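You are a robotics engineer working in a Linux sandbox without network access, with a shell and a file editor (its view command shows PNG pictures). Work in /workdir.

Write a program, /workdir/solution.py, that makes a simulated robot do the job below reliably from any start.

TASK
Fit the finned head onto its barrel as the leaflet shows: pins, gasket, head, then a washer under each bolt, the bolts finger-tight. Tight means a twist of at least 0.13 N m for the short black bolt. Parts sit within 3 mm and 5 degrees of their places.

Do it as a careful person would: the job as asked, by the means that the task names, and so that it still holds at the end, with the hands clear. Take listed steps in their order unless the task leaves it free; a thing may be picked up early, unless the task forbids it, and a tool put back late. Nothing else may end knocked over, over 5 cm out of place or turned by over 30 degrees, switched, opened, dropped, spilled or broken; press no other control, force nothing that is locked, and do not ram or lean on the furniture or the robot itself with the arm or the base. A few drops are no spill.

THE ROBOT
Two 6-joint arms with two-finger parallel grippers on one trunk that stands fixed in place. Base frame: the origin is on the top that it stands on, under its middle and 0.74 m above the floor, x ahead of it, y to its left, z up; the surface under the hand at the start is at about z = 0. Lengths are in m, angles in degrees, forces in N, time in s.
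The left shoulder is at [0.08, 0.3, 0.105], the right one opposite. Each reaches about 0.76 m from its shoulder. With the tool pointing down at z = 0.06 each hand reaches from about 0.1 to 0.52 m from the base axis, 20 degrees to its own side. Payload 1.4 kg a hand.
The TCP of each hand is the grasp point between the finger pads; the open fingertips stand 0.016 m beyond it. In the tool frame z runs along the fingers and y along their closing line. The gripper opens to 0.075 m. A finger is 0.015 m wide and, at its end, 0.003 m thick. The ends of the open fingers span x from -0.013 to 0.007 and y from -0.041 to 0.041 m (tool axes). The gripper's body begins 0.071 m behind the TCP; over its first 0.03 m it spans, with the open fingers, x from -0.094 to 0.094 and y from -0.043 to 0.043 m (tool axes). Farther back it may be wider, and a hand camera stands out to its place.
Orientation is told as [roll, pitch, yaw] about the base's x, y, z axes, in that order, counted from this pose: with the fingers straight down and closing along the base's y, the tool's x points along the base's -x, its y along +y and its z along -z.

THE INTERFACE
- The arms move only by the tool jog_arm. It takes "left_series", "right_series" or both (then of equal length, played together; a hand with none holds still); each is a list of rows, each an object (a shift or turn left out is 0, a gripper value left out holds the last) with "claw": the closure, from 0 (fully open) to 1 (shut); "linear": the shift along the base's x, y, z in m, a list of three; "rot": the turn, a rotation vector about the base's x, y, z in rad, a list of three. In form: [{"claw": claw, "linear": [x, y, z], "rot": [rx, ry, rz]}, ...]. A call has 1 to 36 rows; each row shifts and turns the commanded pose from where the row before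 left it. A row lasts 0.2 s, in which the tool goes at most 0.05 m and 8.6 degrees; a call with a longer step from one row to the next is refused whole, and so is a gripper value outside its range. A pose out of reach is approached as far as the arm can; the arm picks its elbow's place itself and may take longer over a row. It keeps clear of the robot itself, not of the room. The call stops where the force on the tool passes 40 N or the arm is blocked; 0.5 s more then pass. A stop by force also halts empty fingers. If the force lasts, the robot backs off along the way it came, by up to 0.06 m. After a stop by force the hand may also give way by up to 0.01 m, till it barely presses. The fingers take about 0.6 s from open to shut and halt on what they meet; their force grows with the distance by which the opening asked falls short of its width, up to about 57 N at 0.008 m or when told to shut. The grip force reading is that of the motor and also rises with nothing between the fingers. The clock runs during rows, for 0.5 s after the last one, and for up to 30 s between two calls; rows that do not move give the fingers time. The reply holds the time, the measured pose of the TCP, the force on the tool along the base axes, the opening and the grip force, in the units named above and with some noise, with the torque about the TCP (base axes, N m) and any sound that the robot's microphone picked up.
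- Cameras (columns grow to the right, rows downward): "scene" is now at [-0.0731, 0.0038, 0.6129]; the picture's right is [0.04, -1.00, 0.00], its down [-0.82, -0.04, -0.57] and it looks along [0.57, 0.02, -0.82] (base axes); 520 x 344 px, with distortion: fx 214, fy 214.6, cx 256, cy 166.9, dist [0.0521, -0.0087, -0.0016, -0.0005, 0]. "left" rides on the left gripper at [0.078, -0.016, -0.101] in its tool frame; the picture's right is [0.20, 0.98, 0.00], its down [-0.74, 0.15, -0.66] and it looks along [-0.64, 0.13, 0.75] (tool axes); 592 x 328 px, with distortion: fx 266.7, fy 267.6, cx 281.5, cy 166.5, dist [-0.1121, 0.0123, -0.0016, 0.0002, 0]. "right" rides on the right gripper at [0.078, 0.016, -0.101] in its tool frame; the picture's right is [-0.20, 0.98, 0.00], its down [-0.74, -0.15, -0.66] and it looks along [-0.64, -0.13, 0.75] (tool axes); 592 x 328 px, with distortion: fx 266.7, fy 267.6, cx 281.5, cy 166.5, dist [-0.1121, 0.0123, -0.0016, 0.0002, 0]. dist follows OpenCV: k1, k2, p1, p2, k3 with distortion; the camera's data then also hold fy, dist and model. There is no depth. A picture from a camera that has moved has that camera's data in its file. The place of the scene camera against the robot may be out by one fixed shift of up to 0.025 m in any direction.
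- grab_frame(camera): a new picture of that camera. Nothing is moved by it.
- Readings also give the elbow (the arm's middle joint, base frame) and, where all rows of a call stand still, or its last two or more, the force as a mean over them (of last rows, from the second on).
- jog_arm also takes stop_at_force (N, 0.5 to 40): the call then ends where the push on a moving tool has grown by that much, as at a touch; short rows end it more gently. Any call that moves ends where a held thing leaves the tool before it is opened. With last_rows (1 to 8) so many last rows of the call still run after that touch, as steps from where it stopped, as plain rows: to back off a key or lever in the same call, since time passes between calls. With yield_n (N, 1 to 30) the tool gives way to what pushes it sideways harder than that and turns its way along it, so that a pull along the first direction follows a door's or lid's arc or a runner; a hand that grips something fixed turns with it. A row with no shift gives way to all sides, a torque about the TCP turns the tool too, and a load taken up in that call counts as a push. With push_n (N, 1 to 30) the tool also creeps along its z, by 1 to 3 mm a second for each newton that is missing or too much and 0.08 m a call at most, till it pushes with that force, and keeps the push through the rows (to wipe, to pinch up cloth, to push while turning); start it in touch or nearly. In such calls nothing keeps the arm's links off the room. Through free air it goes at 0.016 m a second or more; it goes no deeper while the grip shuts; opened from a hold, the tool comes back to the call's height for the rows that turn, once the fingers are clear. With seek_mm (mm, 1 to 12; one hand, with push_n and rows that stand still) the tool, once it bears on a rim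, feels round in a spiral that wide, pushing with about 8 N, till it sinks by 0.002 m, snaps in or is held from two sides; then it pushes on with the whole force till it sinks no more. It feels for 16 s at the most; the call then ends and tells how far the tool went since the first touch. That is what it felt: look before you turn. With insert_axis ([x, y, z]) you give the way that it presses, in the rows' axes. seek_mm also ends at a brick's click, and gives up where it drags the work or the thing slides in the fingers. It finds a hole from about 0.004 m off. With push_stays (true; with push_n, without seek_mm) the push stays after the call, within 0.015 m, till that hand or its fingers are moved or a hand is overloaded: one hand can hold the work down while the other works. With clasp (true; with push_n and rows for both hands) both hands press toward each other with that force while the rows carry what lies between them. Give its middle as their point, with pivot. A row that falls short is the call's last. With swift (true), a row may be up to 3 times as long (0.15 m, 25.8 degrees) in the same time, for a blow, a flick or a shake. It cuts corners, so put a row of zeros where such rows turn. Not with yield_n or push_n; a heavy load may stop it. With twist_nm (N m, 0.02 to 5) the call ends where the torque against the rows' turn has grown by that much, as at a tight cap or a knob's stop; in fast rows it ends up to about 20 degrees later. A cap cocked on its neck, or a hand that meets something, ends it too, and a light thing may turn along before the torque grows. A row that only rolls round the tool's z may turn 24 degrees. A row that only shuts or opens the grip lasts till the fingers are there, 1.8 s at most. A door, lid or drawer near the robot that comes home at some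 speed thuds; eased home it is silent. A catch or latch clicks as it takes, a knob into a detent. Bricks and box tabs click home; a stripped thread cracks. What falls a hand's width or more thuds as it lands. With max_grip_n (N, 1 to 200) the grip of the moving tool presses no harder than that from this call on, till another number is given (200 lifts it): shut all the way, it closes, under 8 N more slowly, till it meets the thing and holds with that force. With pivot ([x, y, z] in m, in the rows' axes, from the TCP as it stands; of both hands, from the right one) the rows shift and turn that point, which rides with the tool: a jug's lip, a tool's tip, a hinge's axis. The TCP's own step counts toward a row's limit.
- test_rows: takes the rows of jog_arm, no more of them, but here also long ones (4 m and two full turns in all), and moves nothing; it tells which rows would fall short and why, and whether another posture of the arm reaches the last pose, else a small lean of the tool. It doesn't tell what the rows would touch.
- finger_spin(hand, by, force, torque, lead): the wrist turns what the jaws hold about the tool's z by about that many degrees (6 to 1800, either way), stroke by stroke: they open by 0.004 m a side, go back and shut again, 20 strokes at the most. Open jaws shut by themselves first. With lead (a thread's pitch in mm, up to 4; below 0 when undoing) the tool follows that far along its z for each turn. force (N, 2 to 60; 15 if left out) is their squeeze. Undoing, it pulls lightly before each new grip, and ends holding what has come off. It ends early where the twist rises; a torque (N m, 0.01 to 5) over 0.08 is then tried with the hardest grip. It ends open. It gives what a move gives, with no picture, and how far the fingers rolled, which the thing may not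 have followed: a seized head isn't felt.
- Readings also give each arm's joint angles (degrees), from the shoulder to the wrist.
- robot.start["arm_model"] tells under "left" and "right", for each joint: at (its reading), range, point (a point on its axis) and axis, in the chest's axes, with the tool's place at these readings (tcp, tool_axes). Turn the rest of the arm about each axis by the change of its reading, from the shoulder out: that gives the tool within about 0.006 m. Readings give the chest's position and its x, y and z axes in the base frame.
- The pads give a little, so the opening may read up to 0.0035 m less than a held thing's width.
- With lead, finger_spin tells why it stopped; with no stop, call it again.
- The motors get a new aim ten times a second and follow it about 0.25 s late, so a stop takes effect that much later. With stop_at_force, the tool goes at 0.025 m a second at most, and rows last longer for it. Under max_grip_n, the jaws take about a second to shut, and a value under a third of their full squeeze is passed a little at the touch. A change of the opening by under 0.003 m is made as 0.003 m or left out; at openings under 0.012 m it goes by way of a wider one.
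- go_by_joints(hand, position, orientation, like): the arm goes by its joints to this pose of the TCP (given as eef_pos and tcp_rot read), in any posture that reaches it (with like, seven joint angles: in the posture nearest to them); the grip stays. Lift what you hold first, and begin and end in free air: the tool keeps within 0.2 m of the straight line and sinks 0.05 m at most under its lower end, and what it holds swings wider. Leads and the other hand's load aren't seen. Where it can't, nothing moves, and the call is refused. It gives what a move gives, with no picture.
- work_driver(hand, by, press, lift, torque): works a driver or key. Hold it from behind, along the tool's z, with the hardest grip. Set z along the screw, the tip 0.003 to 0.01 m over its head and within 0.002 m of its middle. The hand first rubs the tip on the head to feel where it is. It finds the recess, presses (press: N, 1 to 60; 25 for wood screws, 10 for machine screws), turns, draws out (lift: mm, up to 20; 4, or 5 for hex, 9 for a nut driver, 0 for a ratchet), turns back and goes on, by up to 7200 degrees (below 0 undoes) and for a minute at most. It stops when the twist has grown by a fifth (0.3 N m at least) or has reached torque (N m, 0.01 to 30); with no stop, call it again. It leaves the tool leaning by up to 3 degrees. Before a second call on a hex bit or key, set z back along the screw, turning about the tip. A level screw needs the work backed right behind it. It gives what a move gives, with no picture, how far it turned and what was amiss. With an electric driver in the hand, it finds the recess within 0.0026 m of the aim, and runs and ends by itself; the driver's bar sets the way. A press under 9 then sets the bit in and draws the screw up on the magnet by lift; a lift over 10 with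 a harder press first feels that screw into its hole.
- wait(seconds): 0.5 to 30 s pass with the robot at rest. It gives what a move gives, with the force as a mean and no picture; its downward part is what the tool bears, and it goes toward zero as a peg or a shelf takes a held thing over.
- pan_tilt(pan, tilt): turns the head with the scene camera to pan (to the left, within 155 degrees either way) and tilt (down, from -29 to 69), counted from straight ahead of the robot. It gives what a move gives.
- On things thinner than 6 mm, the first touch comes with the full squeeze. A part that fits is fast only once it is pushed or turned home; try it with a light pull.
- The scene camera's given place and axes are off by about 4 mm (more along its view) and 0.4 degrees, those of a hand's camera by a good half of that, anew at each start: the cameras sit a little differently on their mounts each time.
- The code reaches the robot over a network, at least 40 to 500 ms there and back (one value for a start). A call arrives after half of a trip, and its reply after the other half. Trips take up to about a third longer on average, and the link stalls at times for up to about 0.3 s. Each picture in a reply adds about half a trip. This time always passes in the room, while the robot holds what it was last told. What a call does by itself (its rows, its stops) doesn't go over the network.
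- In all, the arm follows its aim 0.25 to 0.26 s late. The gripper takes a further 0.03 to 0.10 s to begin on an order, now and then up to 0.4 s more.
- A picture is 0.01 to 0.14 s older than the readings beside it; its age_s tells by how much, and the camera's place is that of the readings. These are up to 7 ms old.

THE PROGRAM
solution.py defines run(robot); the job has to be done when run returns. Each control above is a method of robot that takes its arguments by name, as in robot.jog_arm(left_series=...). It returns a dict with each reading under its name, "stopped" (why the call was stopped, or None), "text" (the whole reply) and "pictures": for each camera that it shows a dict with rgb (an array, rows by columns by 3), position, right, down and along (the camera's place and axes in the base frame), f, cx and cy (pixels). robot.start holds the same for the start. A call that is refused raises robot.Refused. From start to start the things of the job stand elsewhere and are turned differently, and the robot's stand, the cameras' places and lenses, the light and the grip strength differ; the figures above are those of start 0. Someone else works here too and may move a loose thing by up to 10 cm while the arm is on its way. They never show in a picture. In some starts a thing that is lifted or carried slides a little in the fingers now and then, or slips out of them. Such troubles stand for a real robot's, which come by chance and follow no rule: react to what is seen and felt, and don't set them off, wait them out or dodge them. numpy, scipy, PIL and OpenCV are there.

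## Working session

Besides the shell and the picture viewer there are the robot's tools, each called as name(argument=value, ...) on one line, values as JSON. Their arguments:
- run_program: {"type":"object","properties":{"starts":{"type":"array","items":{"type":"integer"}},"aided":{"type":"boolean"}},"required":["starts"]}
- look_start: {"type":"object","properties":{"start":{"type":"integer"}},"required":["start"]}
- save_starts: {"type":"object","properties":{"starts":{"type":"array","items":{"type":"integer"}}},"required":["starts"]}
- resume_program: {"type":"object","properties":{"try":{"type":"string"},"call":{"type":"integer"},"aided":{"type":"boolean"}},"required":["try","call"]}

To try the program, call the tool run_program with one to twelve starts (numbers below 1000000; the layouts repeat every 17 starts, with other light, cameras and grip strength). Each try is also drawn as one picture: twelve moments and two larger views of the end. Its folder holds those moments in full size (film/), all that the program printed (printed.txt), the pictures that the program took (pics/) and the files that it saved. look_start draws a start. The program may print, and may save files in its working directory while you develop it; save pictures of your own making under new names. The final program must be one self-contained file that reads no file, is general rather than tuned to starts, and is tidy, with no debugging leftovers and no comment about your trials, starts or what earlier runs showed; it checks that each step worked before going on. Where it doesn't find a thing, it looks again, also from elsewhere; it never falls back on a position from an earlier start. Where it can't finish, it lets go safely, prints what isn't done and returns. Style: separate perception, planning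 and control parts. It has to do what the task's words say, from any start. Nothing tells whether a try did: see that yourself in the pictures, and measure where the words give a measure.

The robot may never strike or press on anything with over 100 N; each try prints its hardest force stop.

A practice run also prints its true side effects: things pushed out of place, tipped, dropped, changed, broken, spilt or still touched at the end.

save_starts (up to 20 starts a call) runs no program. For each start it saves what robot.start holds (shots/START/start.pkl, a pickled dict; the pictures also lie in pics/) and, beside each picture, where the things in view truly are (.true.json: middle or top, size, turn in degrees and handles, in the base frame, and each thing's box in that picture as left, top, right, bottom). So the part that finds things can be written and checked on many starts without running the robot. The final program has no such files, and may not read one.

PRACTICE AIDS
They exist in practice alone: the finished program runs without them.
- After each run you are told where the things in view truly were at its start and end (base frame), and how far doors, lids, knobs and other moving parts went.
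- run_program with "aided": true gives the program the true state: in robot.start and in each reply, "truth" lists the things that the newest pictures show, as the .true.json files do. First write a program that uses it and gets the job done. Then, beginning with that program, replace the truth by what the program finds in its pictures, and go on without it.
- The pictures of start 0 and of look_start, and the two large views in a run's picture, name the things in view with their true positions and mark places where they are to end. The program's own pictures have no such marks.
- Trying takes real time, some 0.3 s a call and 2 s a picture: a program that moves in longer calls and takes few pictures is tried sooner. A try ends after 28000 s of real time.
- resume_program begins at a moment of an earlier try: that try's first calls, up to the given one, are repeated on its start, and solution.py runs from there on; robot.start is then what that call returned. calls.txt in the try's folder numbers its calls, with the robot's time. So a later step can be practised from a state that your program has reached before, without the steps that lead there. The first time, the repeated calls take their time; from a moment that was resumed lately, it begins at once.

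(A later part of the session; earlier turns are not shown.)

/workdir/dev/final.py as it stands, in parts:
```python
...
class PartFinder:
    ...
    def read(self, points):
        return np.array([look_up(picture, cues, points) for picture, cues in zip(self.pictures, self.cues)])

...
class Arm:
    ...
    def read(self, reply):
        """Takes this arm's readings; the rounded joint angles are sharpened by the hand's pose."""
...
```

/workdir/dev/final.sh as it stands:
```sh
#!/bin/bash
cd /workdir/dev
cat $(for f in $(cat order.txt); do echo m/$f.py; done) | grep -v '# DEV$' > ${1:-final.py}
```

```bash
cd /workdir/dev; cut -c1-200 ../runs/061_start177/out.txt
```

```text
[232 0s c1] PLAN head right cost 0.5  at [ 182.6  -127.03   35.77] tilt 15 -> 15
[233 592s c1] ===== 3 head 0
[243 619s c3]    register 3 349 score 0.50 [ 0.83 -0.45 -0.64 -0.11  0.14  0.09]
[243 619s c12]    aslant 0.69 0.62 paint 0.98 tilt 59.5 [265.89 -10.6   65.03] {vs true [-0.5  0.6  2.3] tilt 59}
[246 641s c13] barrel score 0.40 shown 0.77 [-0.12  0.99 -3.57 -0.41  0.07  0.43]
[246 641s c14] PLAN head right cost 3.1 detour at [262.52 -34.76  78.29] tilt 64 -> 5
[248 648s c14]    look head score 0.74 shown 0.59 [ 0.18  0.94 -0.44  0.3  -0.33  0.18]
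[250 651s c14]    register 3 255 score 0.26 [-5.64 -1.09 15.97  0.5   0.31 -0.13]
[250 651s c14]    look head score 0.79 shown 0.84 [ 0.43 -0.62  0.7   0.01  0.37  0.04]
[254 659s c14]    at grip [-0.25 -0.04  0.7  -0.25 -0.05 -0.73] F [-0.6 -0.1 -0.2]
[255 661s c14]    gripped 0.0273
[265 685s c15] PLAN head left cost 0.2  at [ 181.56 -128.49   35.81] tilt 25 -> 25
[268 696s c16]    view merit 2.61 sight [ 0.13 -0.07 -0.12]
[270 702s c17]    view merit 4.62 sight [ 0.01 -0.19 -0.14]
[270 702s c17]    inspect gasket score 0.39 shown 0.97 [ 0.02 -0.67 -2.07 -0.03  0.3  -0.07] {vs true [-11.6  -0.1 -14.1] tilt 0}
[270 702s c17]    copper 0.53
[276 717s c18]    register 4 337 score 0.62 [ 0.36 -0.5  -0.94  0.24  0.06  0.13]
[276 717s c20]    aslant 0.72 0.40 paint 0.99 tilt 0.5 [286.82  71.95 104.27] {vs true [0.3 0.5 0.5] tilt 0}
[278 723s c21] PLAN gasket left cost 1.7  at [286.15  71.33 104.16] tilt 10 -> 10
[280 727s c21]    look gasket score 0.86 shown 0.94 [ 0.49  0.72 -0.03  0.31  0.16  0.09]
[282 730s c21]    look gasket score 0.83 shown 0.93 [-0.08  0.1  -0.09 -0.17 -0.18  0.  ]
[284 735s c21]    at grip [-0.26  0.08 -0.61  0.42  0.43  0.13] F [0.  0.2 0.4]
[285 737s c21]    gripped 0.0288
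[288 749s c24]    register 1 247 score 0.79 [-0.45 -3.38  2.79  0.02 -0.01 -0.46]
[288 749s c24]    view merit 1.06 sight [-0.03  0.33 -0.12]
[291 752s c24]    own fit 0.68 0.80 [ 0.36 -1.13  0.98  0.77 -0.83 -0.97]
[291 752s c24]    measure gasket score 0.75 shown 0.84 [ 0.64 -0.25 -1.74  0.45  0.06  0.08] {vs true [ 0.4  0.6 -1.1] tilt 2}
[294 755s c24]    own fit 0.75 0.79 [-0.13  0.43  0.55  0.36  0.21 -0.08]
[294 755s c24]    measure gasket score 0.77 shown 0.83 [ 0.41 -0.4  -1.66  0.2  -0.04  0.22] {vs true [ 1.   0.3 -0.7] tilt 1}
[294 755s c24]    miss [ 0.38  0.28 -0.93 -0.46 -0.33  0.13] {vs true [ 1.   0.3 -0.7] tilt 1}
[295 758s c24]    lowered to 5.9 F [-1.1  0.7  2.2] [ 0.   -0.07] 0.0286
[300 764s c24]    inspect gasket score 0.75 shown 1.00 [-0.38 -0.46  0.33  0.55 -0.08  0.1 ] {vs true [0.  0.1 0.2] tilt 0}
[300 764s c24]    copper 0.95
[300 764s c25] PLAN head left cost 0.2  at [ 181.56 -128.49   35.81] tilt 25 -> 25
[303 776s c25]    look head score 0.75 shown 0.82 [ 1.12 -0.68 -0.58 -0.08  0.14  0.68]
[305 779s c25]    look head score 0.71 shown 0.86 [-0.03 -0.13  0.2  -0.32 -0.23  0.12]
[311 790s c25]    at grip [-0.59 -0.12  0.6   0.03 -0.13  0.15] F [ 0.2  0.2 -1.6]
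[312 792s c25]    gripped 0.0275
[313 795s c30]    waiting [ 40.84 -19.34 105.61  71.54  76.38 -26.29]
[316 812s c32]    view merit 1.58 sight [-0.06  0.26 -0.07]
[319 816s c32]    own fit 0.69 0.83 [ 0.22  0.54  0.36  0.49  0.18 -0.28]
[319 816s c32]    measure head score 0.84 shown 0.93 [ 0.42  0.2  -0.5  -0.03  0.13 -0.05] {vs true [ 0.8 -0.3  1. ] tilt 1}
[329 830s c33]    own fit 0.69 0.83 [-0.04  0.01  0.05 -0.06  0.06 -0.05]
[329 830s c33]    measure head score 0.80 shown 0.93 [ 0.1   0.08 -0.55 -0.08  0.06 -0.1 ] {vs true [ 0.8 -0.6  0.9] tilt 1}
[329 830s c33]    miss [ 0.51  0.48 -0.43 -0.22 -0.64  0.23] {vs true [ 0.8 -0.6  0.9] tilt 1}
[335 838s c33]    own fit 0.68 0.83 [ 0.03 -0.03 -0.03 -0.01 -0.02  0.02]
[335 838s c33]    measure head score 0.80 shown 0.92 [ 0.15  0.11 -0.69 -0.09  0.05 -0.09] {vs true [ 0.6 -0.4  0.4] tilt 1}
[335 838s c33]    miss [-0.21  0.15  1.09 -0.51 -0.75 -0.12] {vs true [ 0.6 -0.4  0.4] tilt 1}
[336 841s c33]    lowered to 2.4 F [-3.1  2.2 -2.4] [ 0.87 -0.47] 0.0275
[341 848s c33]    inspect head score 0.78 shown 1.00 [ 1.22 -0.14 -0.28 -0.27  0.11  0.01] {vs true [ 1.3  1.  -0.3] tilt 0}
[342 850s c33] CHECKPOINT s4 call 342
[342 850s c33] end; real 307 s
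```

```bash
cd /workdir/dev; ./final.sh; wc -l final.py; grep -n -i "DEV\|say(\|trial\|start [0-9]\|earlier run\|truth\|open(\|pickle\|todo\|debug" final.py | head; diff final_053.py final.py; head -30 final.py; awk 'length>140' final.py | wc -l
```

```text
2846 final.py
114:    """Six standard deviations from three in millimetres and three in degrees."""
126:# How the true arm differs from its readings: link, axis of the twist, mean, deviation.
770c770,771
<         return middle @ inv(fit.pose) if fit.score > 0.55 else None
---
>         is_far = norm((middle - fit.pose)[:3, 3]) > 0.009
>         return middle @ inv(fit.pose) if fit.score > (0.68 if is_far else 0.55) else None
1567c1568
< DETOUR_GRIPS = {"head": GRIPS["head"], "gasket": [],
---
> DETOUR_GRIPS = {"head": GRIPS["head"], "gasket": GRIPS["gasket"],
1608c1609
<             if hand[2, 2] < -0.45 and abs(hand[2, 1]) < 0.37 or self.name == "gasket" and hand[2, 2] < -0.3:
---
>             if hand[2, 2] < (-0.3 if self.name in FRONTS else -0.45) and (abs(hand[2, 1]) < 0.37 or self.name == "gasket"):
1654,1655c1655,1656
<     def rests(self, start, other_arm):
<         """Groups of poses in which a part may be laid down: a large one turned where it is, a small one on a free spot."""
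---
>     def rests(self, start, home, other_arm):
>         """Groups of poses to lay a part down in: a plate where it lies level or lay at first, a small part on a free spot."""
1657,1661c1658,1663
<             near = [block for block in self.blocks if block.top > start[2, 3] + 0.001]
<             for rest in (start @ turn(2, yaw) for yaw in (90, -90, 60, -60, 120, -120, 30, -30, 150, -150)):
<                 body = skin(Thing(self.name, rest).blocks()[0].corners(), 0.01)
<                 if min(block.distance(body).min() for block in near) > 0.003:
<                     yield [rest]
---
>             for level in [start, home] if angle_between(start[:3, 2], Z) < 3 else [home]:
>                 near = [block for block in self.blocks if block.top > level[2, 3] + 0.001]
>                 for rest in (level @ turn(2, yaw) for yaw in (0, 90, -90, 60, -60, 120, -120, 30, -30, 150, -150, 180)):
>                     body = skin(Thing(self.name, rest).blocks()[0].corners(), 0.01)
>                     if min(block.distance(body).min() for block in near) > 0.003:
>                         yield [rest]
1682c1684
<     def detour(self, start, onward_planner, limit):
---
>     def detour(self, start, home, onward_planner, limit):
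1686c1688
<         for rests in self.rests(start, onward_planner.arm) if takings else []:
---
>         for rests in self.rests(start, home, onward_planner.arm) if takings else []:
1985c1987
<         self.last_seen, self.doubts_barrel = {}, False
---
>         self.homes, self.last_seen, self.doubts_barrel = {}, {}, False
2316a2319
>         self.homes = {name: self.bench[name].pose for name in BORNE.values()}
2324a2328
> UNDER = {"head": "gasket", "bolt": "washer"}
2349c2353
<         searches += [(part, functools.partial(planner.detour, part.pose, onward))
---
>         searches += [(part, functools.partial(planner.detour, part.pose, self.homes.get(part.name), onward))
2474,2475c2478,2483
<     def fetch(self, name, seat, tried):
<         """Takes a part in hand in such a way that it can be fitted; gives the plan."""
---
>     def fetch(self, name, hole, tried):
>         """Takes a part in hand in such a way that it can be fitted; gives the plan.
> 
>         After a mishap, what goes under the part is checked first, as soon as the part lies clear of it.
>         """
>         in_doubt = name in UNDER and bool(tried)
2477c2485,2489
<             part, plan = self.plan(name, seat, tried)
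---
>             part, plan = self.plan(name, self.aim_for(name, hole), tried)
>             if in_doubt and plan.rest is None and not self.is_on_stack(part):
>                 in_doubt = False
>                 self.check_again(UNDER[name], hole)
>                 part, plan = self.plan(name, self.aim_for(name, hole), tried)
2712,2716c2724,2728
<     def check_washer(self, hole):
<         """Sets a washer right again if a bolt has pushed it aside."""
<         self.bench["barrel"].fitted.remove(self.fitted("washer", hole))
<         self.last_seen["washer"] = self.seat("washer", hole)[:3, 3]
<         self.persist(self.fit_part, "washer", hole, tries=5)
---
>     def check_again(self, name, hole):
>         """Sets a fitted part right again if the one that goes on it has pushed it aside."""
>         self.bench["barrel"].fitted.remove(self.fitted(name, hole))
>         self.last_seen[name] = self.seat(name, hole)[:3, 3]
>         self.persist(self.fit_part, name, hole, tries=5)
2725,2727c2737
<         if name == "bolt" and tried and not any(map(self.is_on_stack, self.bench.all(name))):
<             self.check_washer(hole)
<         plan = self.fetch(name, self.aim_for(name, hole), tried)
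---
>         plan = self.fetch(name, hole, tried)
"""Fits the finned head onto its barrel: pins, gasket, head, washers, bolts.

Lengths are in metres and angles in degrees. Poses are 4 x 4 matrices.
"""
import contextlib
import copy
import functools
import itertools

import cv2
import numpy as np
from numpy.linalg import inv, norm
from scipy.spatial import ConvexHull
from scipy.spatial.transform import Rotation

MM = 0.001
DEG = np.pi / 180
X, Y, Z = np.eye(3)


class Trouble(Exception):
    """A step did not work out, but may at another try."""


class NoRoom(Trouble):
    """An arm can't get where it is wanted."""


class Failure(Exception):
    """The job can't be finished."""
1
```

```bash
cd /workdir/dev; cp -r m m_062; cp final.py final_062.py; cp final.py ../solution.py; python3 -c "import ast;ast.parse(open('/workdir/solution.py').read())"
```

```text
(no output)
```

run_program(starts=[184,185,186,187,188,189,190,191,192,193,194,195], aided=false)

```text
start 184: the program ran to its end; ended at 1497 s after 677 calls; force stops 0; side effects: none; picture: runs/062_start184/film.png
truly, at the start (base frame, m): finned cylinder barrel middle [0.406, 0.087, 0.045], turned -91.0 degrees; locating pin middle [0.337, 0.283, 0.02], turned -155.0 degrees; locating pin middle [0.307, 0.246, 0.02], turned -25.0 degrees; copper head gasket middle [0.348, 0.37, 0.023], turned -78.0 degrees; finned cylinder head middle [0.35, -0.154, 0.036], turned 164.0 degrees; thick washer middle [0.313, -0.247, 0.018], turned -90.0 degrees; thick washer middle [0.313, -0.297, 0.018], turned -90.0 degrees; thick washer middle [0.373, -0.247, 0.018], turned -90.0 degrees; thick washer middle [0.373, -0.297, 0.018], turned -90.0 degrees; short black bolt middle [0.443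, -0.116, 0.037], turned -90.0 degrees; short black bolt middle [0.452, -0.079, 0.016], turned 144.0 degrees; short black bolt middle [0.443, -0.216, 0.037], turned -90.0 degrees; short black bolt middle [0.457, -0.326, 0.013], turned -47.0 degrees; gasket board middle [0.354, 0.335, 0.011], turned -78.0 degrees; bolt board middle [0.368, -0.191, 0.019], turned -90.0 degrees; leaflet middle [0.624, 0.081, 0.133], turned -90.0 degrees
truly, at the end (base frame, m): finned cylinder barrel middle [0.406, 0.087, 0.045], turned -91.0 degrees; copper head gasket middle [0.395, 0.087, 0.091], turned -91.0 degrees; finned cylinder head middle [0.406, 0.088, 0.12], turned -91.0 degrees; thick washer middle [0.438, 0.048, 0.126], turned -10.0 degrees; thick washer middle [0.373, 0.126, 0.126], turned 2.0 degrees; thick washer middle [0.44, 0.124, 0.126], turned -10.0 degrees; thick washer middle [0.371, 0.05, 0.126], turned -40.0 degrees; short black bolt middle [0.44, 0.124, 0.111], turned 105.0 degrees; short black bolt middle [0.371, 0.05, 0.111], turned 13.0 degrees; short black bolt middle [0.439, 0.048, 0.111], turned 102.0 degrees; short black bolt middle [0.372, 0.126, 0.111], turned 30.0 degrees; gasket board middle [0.354, 0.336, 0.011], turned -78.0 degrees; white wiping cloth middle [0.304, -0.623, 0.018], its own corners [[0.345, -0.707, 0.001], [0.268, -0.67, 0.001], [0.257, -0.623, 0.001], [0.34, -0.493, 0.001]], 30% lying open; bolt board middle [0.368, -0.191, 0.019], turned -90.0 degrees; orange wiping cloth middle [0.065, -0.596, 0.015], its own corners [[0.021, -0.717, 0.01], [0.059, -0.639, 0.001], [0.13, -0.493, 0.001], [0.16, -0.615, 0.001]], 32% lying open
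the job is done

start 185: the program did not end by itself; ended at 112 s after 52 calls; force stops 0; side effects: none; picture: runs/062_start185/film.png
truly, at the start (base frame, m): finned cylinder barrel middle [0.333, -0.034, 0.045], turned -74.0 degrees; locating pin middle [0.309, 0.157, 0.02], turned 109.0 degrees; locating pin middle [0.249, 0.13, 0.02], turned -28.0 degrees; copper head gasket middle [0.305, 0.237, 0.023], turned -87.0 degrees; finned cylinder head middle [0.231, -0.237, 0.036], turned -54.0 degrees; thick washer middle [0.263, -0.347, 0.018], turned -90.0 degrees; thick washer middle [0.263, -0.397, 0.018], turned -90.0 degrees; thick washer middle [0.323, -0.347, 0.018], turned -90.0 degrees; thick washer middle [0.323, -0.397, 0.018], turned -90.0 degrees; short black bolt middle [0.393, -0.216, 0.037], turned -90.0 degrees; short black bolt middle [0.347, -0.213, 0.016], turned -99.0 degrees; short black bolt middle [0.341, -0.294, 0.016], turned -176.0 degrees; short black bolt middle [0.328, -0.249, 0.016], turned 104.0 degrees; bolt board middle [0.318, -0.291, 0.019], turned -90.0 degrees; gasket board middle [0.306, 0.202, 0.011], turned -87.0 degrees; leaflet middle [0.568, -0.066, 0.133], turned -92.0 degrees
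truly, at the end (base frame, m): finned cylinder barrel middle [0.333, -0.034, 0.045], turned -74.0 degrees; locating pin middle [0.309, 0.157, 0.02], turned 109.0 degrees; locating pin middle [0.249, 0.13, 0.02], turned -28.0 degrees; copper head gasket middle [0.305, 0.237, 0.023], turned -87.0 degrees; finned cylinder head middle [0.231, -0.237, 0.036], turned -54.0 degrees; thick washer middle [0.263, -0.347, 0.018], turned -90.0 degrees; thick washer middle [0.263, -0.397, 0.018], turned -90.0 degrees; thick washer middle [0.323, -0.347, 0.018], turned -90.0 degrees; thick washer middle [0.323, -0.397, 0.018], turned -90.0 degrees; short black bolt middle [0.393, -0.216, 0.037], turned -90.0 degrees; short black bolt middle [0.347, -0.213, 0.016], turned -99.0 degrees; short black bolt middle [0.341, -0.294, 0.016], turned -176.0 degrees; short black bolt middle [0.328, -0.249, 0.016], turned 104.0 degrees; bolt board middle [0.318, -0.291, 0.019], turned -90.0 degrees; gasket board middle [0.306, 0.202, 0.011], turned -87.0 degrees; white wiping cloth middle [0.254, -0.723, 0.018], its own corners [[0.295, -0.807, 0.001], [0.218, -0.77, 0.001], [0.207, -0.723, 0.001], [0.29, -0.593, 0.001]], 30% lying open

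start 186: the program ran to its end; ended at 1632 s after 634 calls; force stops 0; side effects: none; picture: runs/062_start186/film.png
truly, at the start (base frame, m): finned cylinder barrel middle [0.325, 0.096, 0.045], turned 88.0 degrees; locating pin middle [0.373, 0.444, 0.012], turned -118.0 degrees; locating pin middle [0.3, 0.25, 0.02], turned 89.0 degrees; copper head gasket middle [0.369, 0.339, 0.023], turned -90.0 degrees; finned cylinder head middle [0.293, -0.094, 0.036], turned -38.0 degrees; thick washer middle [0.311, -0.239, 0.018], turned -93.0 degrees; thick washer middle [0.308, -0.289, 0.018], turned -93.0 degrees; thick washer middle [0.371, -0.242, 0.018], turned -93.0 degrees; thick washer middle [0.368, -0.292, 0.018], turned -93.0 degrees; short black bolt middle [0.447, -0.115, 0.037], turned -93.0 degrees; short black bolt middle [0.345, -0.344, 0.008], turned -104.0 degrees; short black bolt middle [0.442, -0.215, 0.037], turned -93.0 degrees; short black bolt middle [0.427, -0.307, 0.016], turned -34.0 degrees; gasket board middle [0.368, 0.304, 0.011], turned -90.0 degrees; bolt board middle [0.369, -0.186, 0.019], turned -93.0 degrees; leaflet middle [0.613, 0.057, 0.133], turned -92.0 degrees
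truly, at the end (base frame, m): finned cylinder barrel middle [0.325, 0.096, 0.045], turned 88.0 degrees; copper head gasket middle [0.336, 0.095, 0.091], turned 88.0 degrees; finned cylinder head middle [0.325, 0.096, 0.12], turned 88.0 degrees; thick washer middle [0.357, 0.057, 0.126], turned -56.0 degrees; thick washer middle [0.361, 0.132, 0.126], turned -61.0 degrees; thick washer middle [0.293, 0.135, 0.126], turned -43.0 degrees; short black bolt middle [0.289, 0.059, 0.111], turned 103.0 degrees; short black bolt middle [0.357, 0.057, 0.111], turned 52.0 degrees; short black bolt middle [0.292, 0.135, 0.111], turned 119.0 degrees; short black bolt middle [0.36, 0.132, 0.111], turned 29.0 degrees; gasket board middle [0.368, 0.304, 0.011], turned -90.0 degrees; white wiping cloth middle [0.304, -0.623, 0.018], its own corners [[0.345, -0.707, 0.001], [0.268, -0.67, 0.001], [0.257, -0.623, 0.001], [0.34, -0.493, 0.001]], 30% lying open; bolt board middle [0.369, -0.186, 0.019], turned -93.0 degrees; orange wiping cloth middle [0.065, -0.596, 0.015], its own corners [[0.021, -0.717, 0.01], [0.059, -0.639, 0.001], [0.13, -0.493, 0.001], [0.16, -0.615, 0.001]], 32% lying open
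the job is done

start 187: the program ran to its end; ended at 1511 s after 624 calls; force stops 0; side effects: none; picture: runs/062_start187/film.png
truly, at the start (base frame, m): finned cylinder barrel middle [0.321, 0.064, 0.045], turned -163.0 degrees; locating pin middle [0.311, 0.442, 0.012], turned -25.0 degrees; locating pin middle [0.44, 0.215, 0.02], turned 163.0 degrees; copper head gasket middle [0.379, 0.336, 0.023], turned -89.0 degrees; finned cylinder head middle [0.279, -0.151, 0.036], turned 166.0 degrees; thick washer middle [0.313, -0.247, 0.018], turned -90.0 degrees; thick washer middle [0.313, -0.297, 0.018], turned -90.0 degrees; thick washer middle [0.373, -0.247, 0.018], turned -90.0 degrees; thick washer middle [0.373, -0.297, 0.018], turned -90.0 degrees; short black bolt middle [0.443, -0.116, 0.037], turned -90.0 degrees; short black bolt middle [0.443, -0.166, 0.037], turned -90.0 degrees; short black bolt middle [0.425, -0.31, 0.016], turned 56.0 degrees; short black bolt middle [0.54, -0.212, 0.008], turned 44.0 degrees; gasket board middle [0.378, 0.301, 0.011], turned -89.0 degrees; bolt board middle [0.368, -0.191, 0.019], turned -90.0 degrees; leaflet middle [0.609, 0.106, 0.133], turned -89.0 degrees
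truly, at the end (base frame, m): finned cylinder barrel middle [0.321, 0.064, 0.045], turned -163.0 degrees; copper head gasket middle [0.317, 0.075, 0.091], turned -163.0 degrees; finned cylinder head middle [0.321, 0.065, 0.12], turned -163.0 degrees; thick washer middle [0.274, 0.085, 0.126], turned -45.0 degrees; thick washer middle [0.347, 0.108, 0.126], turned -73.0 degrees; thick washer middle [0.367, 0.043, 0.126], turned -44.0 degrees; thick washer middle [0.295, 0.021, 0.126], turned -40.0 degrees; short black bolt middle [0.367, 0.043, 0.111], turned 85.0 degrees; short black bolt middle [0.295, 0.021, 0.111], turned 116.0 degrees; short black bolt middle [0.347, 0.108, 0.111], turned 58.0 degrees; short black bolt middle [0.275, 0.086, 0.111], turned -52.0 degrees; gasket board middle [0.378, 0.301, 0.011], turned -89.0 degrees; white wiping cloth middle [0.304, -0.623, 0.018], its own corners [[0.345, -0.707, 0.001], [0.268, -0.67, 0.001], [0.257, -0.623, 0.001], [0.34, -0.493, 0.001]], 30% lying open; bolt board middle [0.368, -0.191, 0.019], turned -90.0 degrees; orange wiping cloth middle [0.065, -0.596, 0.015], its own corners [[0.021, -0.717, 0.01], [0.059, -0.639, 0.001], [0.13, -0.493, 0.001], [0.16, -0.615, 0.001]], 32% lying open
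trying again, because the arm stopped in row 7 (right hand): the held thing left the tool
the job is done

start 188: the program ran to its end; ended at 1708 s after 706 calls; force stops 0; side effects: none; picture: runs/062_start188/film.png
truly, at the start (base frame, m): finned cylinder barrel middle [0.326, -0.023, 0.045], turned 143.0 degrees; locating pin middle [0.404, 0.158, 0.02], turned -146.0 degrees; locating pin middle [0.451, 0.25, 0.02], turned 133.0 degrees; copper head gasket middle [0.36, 0.249, 0.023], turned -92.0 degrees; finned cylinder head middle [0.354, -0.233, 0.036], turned -90.0 degrees; thick washer middle [0.318, -0.344, 0.018], turned -90.0 degrees; thick washer middle [0.318, -0.394, 0.018], turned -90.0 degrees; thick washer middle [0.378, -0.344, 0.018], turned -90.0 degrees; thick washer middle [0.378, -0.394, 0.018], turned -90.0 degrees; short black bolt middle [0.449, -0.213, 0.037], turned -90.0 degrees; short black bolt middle [0.43, -0.455, 0.008], turned 112.0 degrees; short black bolt middle [0.448, -0.313, 0.037], turned -90.0 degrees; short black bolt middle [0.448, -0.363, 0.037], turned -90.0 degrees; bolt board middle [0.373, -0.288, 0.019], turned -90.0 degrees; gasket board middle [0.358, 0.215, 0.011], turned -92.0 degrees; leaflet middle [0.607, -0.017, 0.133], turned -92.0 degrees
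truly, at the end (base frame, m): finned cylinder barrel middle [0.326, -0.023, 0.045], turned 143.0 degrees; copper head gasket middle [0.332, -0.015, 0.091], turned 143.0 degrees; finned cylinder head middle [0.325, -0.023, 0.12], turned 143.0 degrees; thick washer middle [0.275, -0.027, 0.126], turned -30.0 degrees; thick washer middle [0.335, -0.074, 0.126], turned -31.0 degrees; thick washer middle [0.377, -0.02, 0.126], turned -18.0 degrees; thick washer middle [0.316, 0.027, 0.126], turned -19.0 degrees; short black bolt middle [0.275, -0.027, 0.111], turned 115.0 degrees; short black bolt middle [0.377, -0.019, 0.111], turned 110.0 degrees; short black bolt middle [0.335, -0.073, 0.111], turned 109.0 degrees; short black bolt middle [0.316, 0.027, 0.111], turned 117.0 degrees; bolt board middle [0.373, -0.288, 0.019], turned -90.0 degrees; gasket board middle [0.358, 0.214, 0.011], turned -92.0 degrees; white wiping cloth middle [0.304, -0.723, 0.018], its own corners [[0.345, -0.807, 0.001], [0.268, -0.77, 0.001], [0.257, -0.723, 0.001], [0.34, -0.593, 0.001]], 30% lying open
trying again, because the arm stopped in row 14 (right hand): the held thing left the tool
the job is done

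start 189: the program ran to its end; ended at 2043 s after 829 calls; force stops 0; side effects: none; picture: runs/062_start189/film.png
truly, at the start (base frame, m): finned cylinder barrel middle [0.347, 0.069, 0.045], turned -68.0 degrees; locating pin middle [0.412, 0.352, 0.02], turned -3.0 degrees; locating pin middle [0.342, 0.435, 0.012], turned -156.0 degrees; copper head gasket middle [0.319, 0.339, 0.023], turned -90.0 degrees; finned cylinder head middle [0.258, -0.133, 0.036], turned 36.0 degrees; thick washer middle [0.263, -0.247, 0.018], turned -90.0 degrees; thick washer middle [0.263, -0.297, 0.018], turned -90.0 degrees; thick washer middle [0.323, -0.247, 0.018], turned -90.0 degrees; thick washer middle [0.323, -0.297, 0.018], turned -90.0 degrees; short black bolt middle [0.363, -0.205, 0.016], turned 120.0 degrees; short black bolt middle [0.355, -0.115, 0.016], turned -179.0 degrees; short black bolt middle [0.392, -0.354, 0.008], turned -113.0 degrees; short black bolt middle [0.37, -0.269, 0.016], turned 36.0 degrees; gasket board middle [0.318, 0.304, 0.011], turned -90.0 degrees; bolt board middle [0.318, -0.191, 0.019], turned -90.0 degrees; leaflet middle [0.58, -0.022, 0.133], turned -90.0 degrees
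truly, at the end (base frame, m): finned cylinder barrel middle [0.347, 0.069, 0.045], turned -68.0 degrees; copper head gasket middle [0.337, 0.066, 0.091], turned -68.0 degrees; finned cylinder head middle [0.347, 0.069, 0.12], turned -68.0 degrees; thick washer middle [0.302, 0.091, 0.126], turned 1.0 degrees; thick washer middle [0.329, 0.021, 0.126], turned -31.0 degrees; thick washer middle [0.364, 0.116, 0.126], turned -47.0 degrees; thick washer middle [0.392, 0.046, 0.126], turned -49.0 degrees; short black bolt middle [0.393, 0.046, 0.111], turned 11.0 degrees; short black bolt middle [0.301, 0.092, 0.111], turned 125.0 degrees; short black bolt middle [0.365, 0.117, 0.111], turned -66.0 degrees; short black bolt middle [0.329, 0.021, 0.111], turned 53.0 degrees; gasket board middle [0.318, 0.304, 0.011], turned -90.0 degrees; white wiping cloth middle [0.254, -0.623, 0.018], its own corners [[0.295, -0.707, 0.001], [0.218, -0.67, 0.001], [0.207, -0.623, 0.001], [0.29, -0.492, 0.002]], 30% lying open; bolt board middle [0.319, -0.191, 0.019], turned -90.0 degrees; orange wiping cloth middle [0.015, -0.596, 0.015], its own corners [[-0.029, -0.717, 0.01], [0.009, -0.639, 0.001], [0.08, -0.493, 0.001], [0.11, -0.615, 0.001]], 32% lying open
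trying again, because the arm stopped in row 8 (left hand): the held thing left the tool
trying again, because the arm stopped in row 10 (right hand): the held thing left the tool
trying again, because the fingers didn't close on the bolt as planned
the job is done

start 190: the program ran to its end; ended at 1562 s after 691 calls; force stops 0; side effects: none; picture: runs/062_start190/film.png
truly, at the start (base frame, m): finned cylinder barrel middle [0.218, 0.115, 0.045], turned 164.0 degrees; locating pin middle [0.334, 0.435, 0.02], turned -13.0 degrees; locating pin middle [0.349, 0.483, 0.012], turned 41.0 degrees; copper head gasket middle [0.255, 0.375, 0.023], turned -83.0 degrees; finned cylinder head middle [0.216, -0.082, 0.036], turned -2.0 degrees; thick washer middle [0.213, -0.197, 0.018], turned -90.0 degrees; thick washer middle [0.213, -0.247, 0.018], turned -90.0 degrees; thick washer middle [0.273, -0.197, 0.018], turned -90.0 degrees; thick washer middle [0.273, -0.247, 0.018], turned -90.0 degrees; short black bolt middle [0.363, -0.039, 0.016], turned 115.0 degrees; short black bolt middle [0.306, -0.189, 0.02], turned 65.0 degrees; short black bolt middle [0.303, -0.096, 0.016], turned 50.0 degrees; short black bolt middle [0.343, -0.261, 0.016], turned 153.0 degrees; gasket board middle [0.258, 0.34, 0.011], turned -83.0 degrees; bolt board middle [0.268, -0.141, 0.019], turned -90.0 degrees; leaflet middle [0.511, 0.01, 0.133], turned -88.0 degrees
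truly, at the end (base frame, m): finned cylinder barrel middle [0.218, 0.115, 0.045], turned 164.0 degrees; copper head gasket middle [0.221, 0.126, 0.091], turned 164.0 degrees; finned cylinder head middle [0.218, 0.114, 0.12], turned 164.0 degrees; thick washer middle [0.263, 0.137, 0.126], turned 23.0 degrees; thick washer middle [0.191, 0.158, 0.126], turned 43.0 degrees; thick washer middle [0.172, 0.092, 0.126], turned -16.0 degrees; thick washer middle [0.246, 0.073, 0.126], turned -37.0 degrees; short black bolt middle [0.19, 0.158, 0.111], turned 45.0 degrees; short black bolt middle [0.264, 0.137, 0.111], turned 21.0 degrees; short black bolt middle [0.245, 0.072, 0.111], turned 18.0 degrees; short black bolt middle [0.172, 0.092, 0.111], turned 58.0 degrees; gasket board middle [0.258, 0.34, 0.011], turned -83.0 degrees; white wiping cloth middle [0.204, -0.573, 0.018], its own corners [[0.245, -0.657, 0.001], [0.168, -0.62, 0.001], [0.157, -0.573, 0.001], [0.24, -0.443, 0.001]], 30% lying open; bolt board middle [0.268, -0.141, 0.019], turned -90.0 degrees
the job is done

start 191: the program ran to its end; ended at 1465 s after 667 calls; force stops 0; side effects: none; picture: runs/062_start191/film.png
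truly, at the start (base frame, m): finned cylinder barrel middle [0.34, 0.033, 0.045], turned -178.0 degrees; locating pin middle [0.385, 0.194, 0.013], turned -76.0 degrees; locating pin middle [0.391, 0.311, 0.02], turned -80.0 degrees; copper head gasket middle [0.296, 0.286, 0.023], turned -76.0 degrees; finned cylinder head middle [0.264, -0.157, 0.036], turned 32.0 degrees; thick washer middle [0.26, -0.277, 0.018], turned -91.0 degrees; thick washer middle [0.259, -0.327, 0.018], turned -91.0 degrees; thick washer middle [0.32, -0.278, 0.018], turned -91.0 degrees; thick washer middle [0.319, -0.328, 0.018], turned -91.0 degrees; short black bolt middle [0.392, -0.148, 0.037], turned -91.0 degrees; short black bolt middle [0.365, -0.323, 0.016], turned 105.0 degrees; short black bolt middle [0.286, -0.388, 0.008], turned -32.0 degrees; short black bolt middle [0.363, -0.241, 0.016], turned 80.0 degrees; bolt board middle [0.316, -0.222, 0.019], turned -91.0 degrees; gasket board middle [0.304, 0.252, 0.011], turned -76.0 degrees; leaflet middle [0.569, -0.024, 0.133], turned -94.0 degrees
truly, at the end (base frame, m): finned cylinder barrel middle [0.34, 0.033, 0.045], turned -178.0 degrees; copper head gasket middle [0.339, 0.044, 0.091], turned -178.0 degrees; finned cylinder head middle [0.34, 0.033, 0.12], turned -177.0 degrees; thick washer middle [0.3, 0.066, 0.126], turned -70.0 degrees; thick washer middle [0.302, -0.002, 0.126], turned -18.0 degrees; thick washer middle [0.378, 0.0, 0.126], turned -48.0 degrees; thick washer middle [0.376, 0.067, 0.126], turned -77.0 degrees; short black bolt middle [0.303, -0.003, 0.111], turned 86.0 degrees; short black bolt middle [0.379, 0.0, 0.111], turned 26.0 degrees; short black bolt middle [0.377, 0.068, 0.111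], turned 16.0 degrees; short black bolt middle [0.301, 0.065, 0.111], turned 46.0 degrees; gasket board middle [0.304, 0.252, 0.011], turned -76.0 degrees; bolt board middle [0.316, -0.222, 0.019], turned -91.0 degrees; white wiping cloth middle [0.254, -0.673, 0.018], its own corners [[0.295, -0.757, 0.001], [0.218, -0.72, 0.001], [0.207, -0.673, 0.001], [0.29, -0.543, 0.001]], 30% lying open
the job is done

start 192: the program ran to its end; ended at 1406 s after 624 calls; force stops 0; side effects: none; picture: runs/062_start192/film.png
truly, at the start (base frame, m): finned cylinder barrel middle [0.316, 0.07, 0.045], turned -106.0 degrees; locating pin middle [0.434, 0.343, 0.02], turned 176.0 degrees; copper head gasket middle [0.331, 0.375, 0.023], turned -82.0 degrees; finned cylinder head middle [0.313, -0.145, 0.036], turned -94.0 degrees; thick washer middle [0.313, -0.247, 0.018], turned -90.0 degrees; thick washer middle [0.313, -0.297, 0.018], turned -90.0 degrees; thick washer middle [0.373, -0.247, 0.018], turned -90.0 degrees; thick washer middle [0.373, -0.297, 0.018], turned -90.0 degrees; short black bolt middle [0.413, -0.096, 0.016], turned 60.0 degrees; short black bolt middle [0.443, -0.166, 0.037], turned -90.0 degrees; short black bolt middle [0.443, -0.216, 0.037], turned -90.0 degrees; short black bolt middle [0.428, -0.326, 0.013], turned -49.0 degrees; gasket board middle [0.335, 0.34, 0.011], turned -82.0 degrees; bolt board middle [0.368, -0.191, 0.019], turned -90.0 degrees; leaflet middle [0.629, 0.031, 0.133], turned -90.0 degrees; white wiping cloth middle [0.304, -0.623, 0.018], its own corners [[0.345, -0.707, 0.001], [0.268, -0.67, 0.001], [0.257, -0.623, 0.001], [0.34, -0.493, 0.001]], 30% lying open
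truly, at the end (base frame, m): finned cylinder barrel middle [0.316, 0.07, 0.045], turned -106.0 degrees; copper head gasket middle [0.306, 0.072, 0.091], turned -105.0 degrees; finned cylinder head middle [0.317, 0.07, 0.12], turned -106.0 degrees; thick washer middle [0.294, 0.116, 0.126], turned -43.0 degrees; thick washer middle [0.274, 0.043, 0.126], turned -35.0 degrees; thick washer middle [0.339, 0.024, 0.126], turned -46.0 degrees; thick washer middle [0.36, 0.098, 0.126], turned -37.0 degrees; short black bolt middle [0.273, 0.042, 0.111], turned 29.0 degrees; short black bolt middle [0.359, 0.097, 0.111], turned 100.0 degrees; short black bolt middle [0.339, 0.024, 0.111], turned 97.0 degrees; short black bolt middle [0.294, 0.115, 0.111], turned -52.0 degrees; gasket board middle [0.335, 0.341, 0.011], turned -82.0 degrees; white wiping cloth middle [0.304, -0.623, 0.018], its own corners [[0.345, -0.707, 0.001], [0.268, -0.67, 0.001], [0.257, -0.623, 0.001], [0.34, -0.493, 0.001]], 30% lying open; bolt board middle [0.368, -0.191, 0.019], turned -90.0 degrees; orange wiping cloth middle [0.065, -0.596, 0.015], its own corners [[0.021, -0.717, 0.01], [0.059, -0.639, 0.001], [0.13, -0.493, 0.001], [0.16, -0.615, 0.001]], 32% lying open
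the job is done

start 193: the program ran to its end; ended at 1785 s after 636 calls; force stops 0; side effects: none; picture: runs/062_start193/film.png
truly, at the start (base frame, m): finned cylinder barrel middle [0.358, 0.019, 0.045], turned -90.0 degrees; locating pin middle [0.31, 0.172, 0.02], turned 119.0 degrees; locating pin middle [0.378, 0.196, 0.02], turned 69.0 degrees; copper head gasket middle [0.367, 0.279, 0.023], turned -81.0 degrees; finned cylinder head middle [0.277, -0.178, 0.036], turned 123.0 degrees; thick washer middle [0.313, -0.297, 0.018], turned -90.0 degrees; thick washer middle [0.313, -0.347, 0.018], turned -90.0 degrees; thick washer middle [0.373, -0.297, 0.018], turned -90.0 degrees; thick washer middle [0.373, -0.347, 0.018], turned -90.0 degrees; short black bolt middle [0.443, -0.166, 0.037], turned -90.0 degrees; short black bolt middle [0.443, -0.216, 0.037], turned -90.0 degrees; short black bolt middle [0.431, -0.366, 0.016], turned -52.0 degrees; short black bolt middle [0.419, -0.3, 0.016], turned 3.0 degrees; gasket board middle [0.371, 0.244, 0.011], turned -81.0 degrees; bolt board middle [0.368, -0.241, 0.019], turned -90.0 degrees; leaflet middle [0.625, -0.025, 0.133], turned -91.0 degrees
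truly, at the end (base frame, m): finned cylinder barrel middle [0.358, 0.019, 0.045], turned -90.0 degrees; copper head gasket middle [0.347, 0.019, 0.091], turned -90.0 degrees; finned cylinder head middle [0.358, 0.019, 0.12], turned -90.0 degrees; thick washer middle [0.391, 0.057, 0.126], turned -27.0 degrees; thick washer middle [0.324, 0.057, 0.126], turned -42.0 degrees; thick washer middle [0.391, -0.019, 0.126], turned -37.0 degrees; short black bolt middle [0.392, 0.057, 0.111], turned 98.0 degrees; short black bolt middle [0.392, -0.019, 0.111], turned 100.0 degrees; short black bolt middle [0.324, 0.057, 0.111], turned -3.0 degrees; short black bolt middle [0.324, -0.019, 0.111], turned -41.0 degrees; gasket board middle [0.371, 0.244, 0.011], turned -81.0 degrees; bolt board middle [0.368, -0.241, 0.019], turned -90.0 degrees; white wiping cloth middle [0.304, -0.673, 0.018], its own corners [[0.345, -0.757, 0.001], [0.268, -0.72, 0.001], [0.257, -0.673, 0.001], [0.34, -0.543, 0.001]], 30% lying open; orange wiping cloth middle [0.065, -0.646, 0.015], its own corners [[0.021, -0.767, 0.01], [0.059, -0.689, 0.001], [0.13, -0.543, 0.001], [0.16, -0.665, 0.001]], 32% lying open
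the job is done

start 194: the program ran to its end; ended at 1832 s after 889 calls; force stops 0; side effects: none; picture: runs/062_start194/film.png
truly, at the start (base frame, m): finned cylinder barrel middle [0.277, 0.073, 0.045], turned 18.0 degrees; locating pin middle [0.328, 0.415, 0.012], turned -12.0 degrees; copper head gasket middle [0.269, 0.339, 0.023], turned -90.0 degrees; finned cylinder head middle [0.187, -0.126, 0.036], turned 117.0 degrees; thick washer middle [0.213, -0.247, 0.018], turned -90.0 degrees; thick washer middle [0.213, -0.297, 0.018], turned -90.0 degrees; thick washer middle [0.273, -0.247, 0.018], turned -90.0 degrees; thick washer middle [0.273, -0.297, 0.018], turned -90.0 degrees; short black bolt middle [0.308, -0.094, 0.016], turned 76.0 degrees; short black bolt middle [0.404, -0.102, 0.008], turned 161.0 degrees; short black bolt middle [0.343, -0.216, 0.037], turned -90.0 degrees; short black bolt middle [0.264, -0.346, 0.008], turned -44.0 degrees; gasket board middle [0.268, 0.304, 0.011], turned -90.0 degrees; bolt board middle [0.268, -0.191, 0.019], turned -90.0 degrees; leaflet middle [0.521, 0.027, 0.133], turned -87.0 degrees; white wiping cloth middle [0.204, -0.623, 0.018], its own corners [[0.245, -0.707, 0.001], [0.168, -0.67, 0.001], [0.157, -0.623, 0.001], [0.24, -0.493, 0.001]], 30% lying open
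truly, at the end (base frame, m): finned cylinder barrel middle [0.277, 0.073, 0.045], turned 18.0 degrees; copper head gasket middle [0.28, 0.063, 0.091], turned 18.0 degrees; finned cylinder head middle [0.276, 0.073, 0.12], turned 18.0 degrees; thick washer middle [0.323, 0.053, 0.126], turned 10.0 degrees; thick washer middle [0.302, 0.118, 0.126], turned 8.0 degrees; short black bolt middle [0.251, 0.029, 0.111], turned -112.0 degrees; short black bolt middle [0.324, 0.053, 0.111], turned -45.0 degrees; short black bolt middle [0.23, 0.094, 0.111], turned -178.0 degrees; short black bolt middle [0.302, 0.117, 0.111], turned 0.0 degrees; gasket board middle [0.268, 0.304, 0.011], turned -90.0 degrees; bolt board middle [0.268, -0.191, 0.019], turned -90.0 degrees; white wiping cloth middle [0.204, -0.623, 0.018], its own corners [[0.245, -0.707, 0.001], [0.168, -0.67, 0.001], [0.157, -0.623, 0.001], [0.24, -0.493, 0.001]], 30% lying open
trying again, because a washer has been pushed aside
trying again, because the bolt doesn't go in
the job is done

start 195: the program ran to its end; ended at 1837 s after 785 calls; force stops 0; side effects: none; picture: runs/062_start195/film.png
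truly, at the start (base frame, m): finned cylinder barrel middle [0.243, 0.057, 0.045], turned 97.0 degrees; locating pin middle [0.177, 0.336, 0.02], turned 102.0 degrees; locating pin middle [0.35, 0.293, 0.02], turned 136.0 degrees; copper head gasket middle [0.272, 0.341, 0.023], turned -95.0 degrees; finned cylinder head middle [0.223, -0.151, 0.036], turned -162.0 degrees; thick washer middle [0.213, -0.247, 0.018], turned -90.0 degrees; thick washer middle [0.213, -0.297, 0.018], turned -90.0 degrees; thick washer middle [0.273, -0.247, 0.018], turned -90.0 degrees; thick washer middle [0.273, -0.297, 0.018], turned -90.0 degrees; short black bolt middle [0.343, -0.116, 0.037], turned -90.0 degrees; short black bolt middle [0.343, -0.166, 0.037], turned -90.0 degrees; short black bolt middle [0.249, -0.343, 0.013], turned -104.0 degrees; short black bolt middle [0.341, -0.31, 0.016], turned -179.0 degrees; gasket board middle [0.268, 0.306, 0.011], turned -95.0 degrees; bolt board middle [0.268, -0.191, 0.019], turned -90.0 degrees; leaflet middle [0.533, 0.106, 0.133], turned -91.0 degrees
truly, at the end (base frame, m): finned cylinder barrel middle [0.243, 0.057, 0.045], turned 97.0 degrees; copper head gasket middle [0.254, 0.058, 0.091], turned 97.0 degrees; finned cylinder head middle [0.244, 0.057, 0.12], turned 97.0 degrees; thick washer middle [0.273, 0.099, 0.126], turned 10.0 degrees; thick washer middle [0.205, 0.09, 0.126], turned -39.0 degrees; thick washer middle [0.282, 0.023, 0.126], turned -46.0 degrees; short black bolt middle [0.214, 0.015, 0.111], turned 100.0 degrees; short black bolt middle [0.205, 0.09, 0.111], turned 112.0 degrees; short black bolt middle [0.282, 0.023, 0.111], turned 9.0 degrees; short black bolt middle [0.272, 0.099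, 0.111], turned 50.0 degrees; gasket board middle [0.268, 0.306, 0.011], turned -95.0 degrees; white wiping cloth middle [0.204, -0.623, 0.018], its own corners [[0.245, -0.707, 0.001], [0.168, -0.67, 0.001], [0.157, -0.623, 0.001], [0.24, -0.493, 0.001]], 30% lying open; bolt board middle [0.268, -0.191, 0.019], turned -90.0 degrees; leaflet middle [0.533, 0.106, 0.133], turned -91.0 degrees
trying again, because the bolt can't be brought over its seat
the job is done
```

```bash
cd /workdir/runs/062_start185; ls -la --time-style=full-iso . ; cat printed.txt; tail -15 calls.txt; ls -la --time-style=full-iso pics | tail -12; ls -la --time-style=full-iso ../062_start184 ../062_start186 | head -30; nproc; free -g
```

```text
total 1572
drwxr-xr-x   4 agent agent    4096 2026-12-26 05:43:49.612410526 +0000 .
drwxr-xr-x 226 agent agent   12288 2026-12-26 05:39:33.548402609 +0000 ..
-rw-r--r--   1 agent agent    1010 1970-01-01 00:00:00.000000000 +0000 calls.txt
drwxr-xr-x   2 agent agent    4096 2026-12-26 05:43:49.256410515 +0000 film
-rw-r--r--   1 agent agent 1431142 1970-01-01 00:00:00.000000000 +0000 film.png
drwxr-xr-x   2 agent agent    4096 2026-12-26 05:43:38.768410191 +0000 pics
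-rw-r--r--   1 agent agent       0 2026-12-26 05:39:24.820698765 +0000 printed.txt
-rw-r--r--   1 agent agent  146279 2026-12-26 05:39:24.470772507 +0000 solution.py
38 83.8 s jog_arm
39 83.9 s grab_frame
40 88.1 s jog_arm
41 88.2 s grab_frame
42 91.4 s jog_arm
43 91.5 s grab_frame
44 98.1 s jog_arm
45 98.2 s grab_frame
46 102.2 s jog_arm
47 102.3 s grab_frame
48 106.3 s jog_arm
49 106.4 s grab_frame
50 110.8 s jog_arm
51 111.9 s pan_tilt
52 111.9 s grab_frame
-rw-r--r-- 1 agent agent    279 1970-01-01 00:00:00.000000000 +0000 053_right.json
-rw-r--r-- 1 agent agent 227421 1970-01-01 00:00:00.000000000 +0000 053_right.png
-rw-r--r-- 1 agent agent    280 1970-01-01 00:00:00.000000000 +0000 056_right.json
-rw-r--r-- 1 agent agent 220343 1970-01-01 00:00:00.000000000 +0000 056_right.png
-rw-r--r-- 1 agent agent    279 1970-01-01 00:00:00.000000000 +0000 059_right.json
-rw-r--r-- 1 agent agent 226051 1970-01-01 00:00:00.000000000 +0000 059_right.png
-rw-r--r-- 1 agent agent    279 1970-01-01 00:00:00.000000000 +0000 061_right.json
-rw-r--r-- 1 agent agent 242975 1970-01-01 00:00:00.000000000 +0000 061_right.png
-rw-r--r-- 1 agent agent    280 1970-01-01 00:00:00.000000000 +0000 064_right.json
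-rw-r--r-- 1 agent agent 238032 1970-01-01 00:00:00.000000000 +0000 064_right.png
-rw-r--r-- 1 agent agent    275 1970-01-01 00:00:00.000000000 +0000 067_scene.json
-rw-r--r-- 1 agent agent 273545 1970-01-01 00:00:00.000000000 +0000 067_scene.png
../062_start184:
total 1540
drwxr-xr-x   4 agent agent    4096 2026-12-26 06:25:02.308486979 +0000 .
drwxr-xr-x 226 agent agent   12288 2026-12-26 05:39:33.548402609 +0000 ..
-rw-r--r--   1 agent agent   14035 1970-01-01 00:00:00.000000000 +0000 calls.txt
drwxr-xr-x   2 agent agent    4096 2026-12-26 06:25:02.000486970 +0000 film
-rw-r--r--   1 agent agent 1373817 1970-01-01 00:00:00.000000000 +0000 film.png
drwxr-xr-x   2 agent agent   12288 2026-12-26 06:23:31.761856503 +0000 pics
-rw-r--r--   1 agent agent      16 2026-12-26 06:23:37.464484356 +0000 printed.txt
-rw-r--r--   1 agent agent  146279 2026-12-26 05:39:33.557282284 +0000 solution.py

../062_start186:
total 1596
drwxr-xr-x   4 agent agent    4096 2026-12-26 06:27:15.376491093 +0000 .
drwxr-xr-x 226 agent agent   12288 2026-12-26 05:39:33.548402609 +0000 ..
-rw-r--r--   1 agent agent   13192 1970-01-01 00:00:00.000000000 +0000 calls.txt
drwxr-xr-x   2 agent agent    4096 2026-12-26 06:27:15.160491087 +0000 film
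-rw-r--r--   1 agent agent 1433239 1970-01-01 00:00:00.000000000 +0000 film.png
drwxr-xr-x   2 agent agent   12288 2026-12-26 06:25:59.551367568 +0000 pics
-rw-r--r--   1 agent agent      16 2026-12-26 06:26:05.280488926 +0000 printed.txt
-rw-r--r--   1 agent agent  146279 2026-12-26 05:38:19.185452425 +0000 solution.py
2
               total        used        free      shared  buff/cache   available
Mem:               3           0           3           0           0           3
Swap:              0           0           0
```

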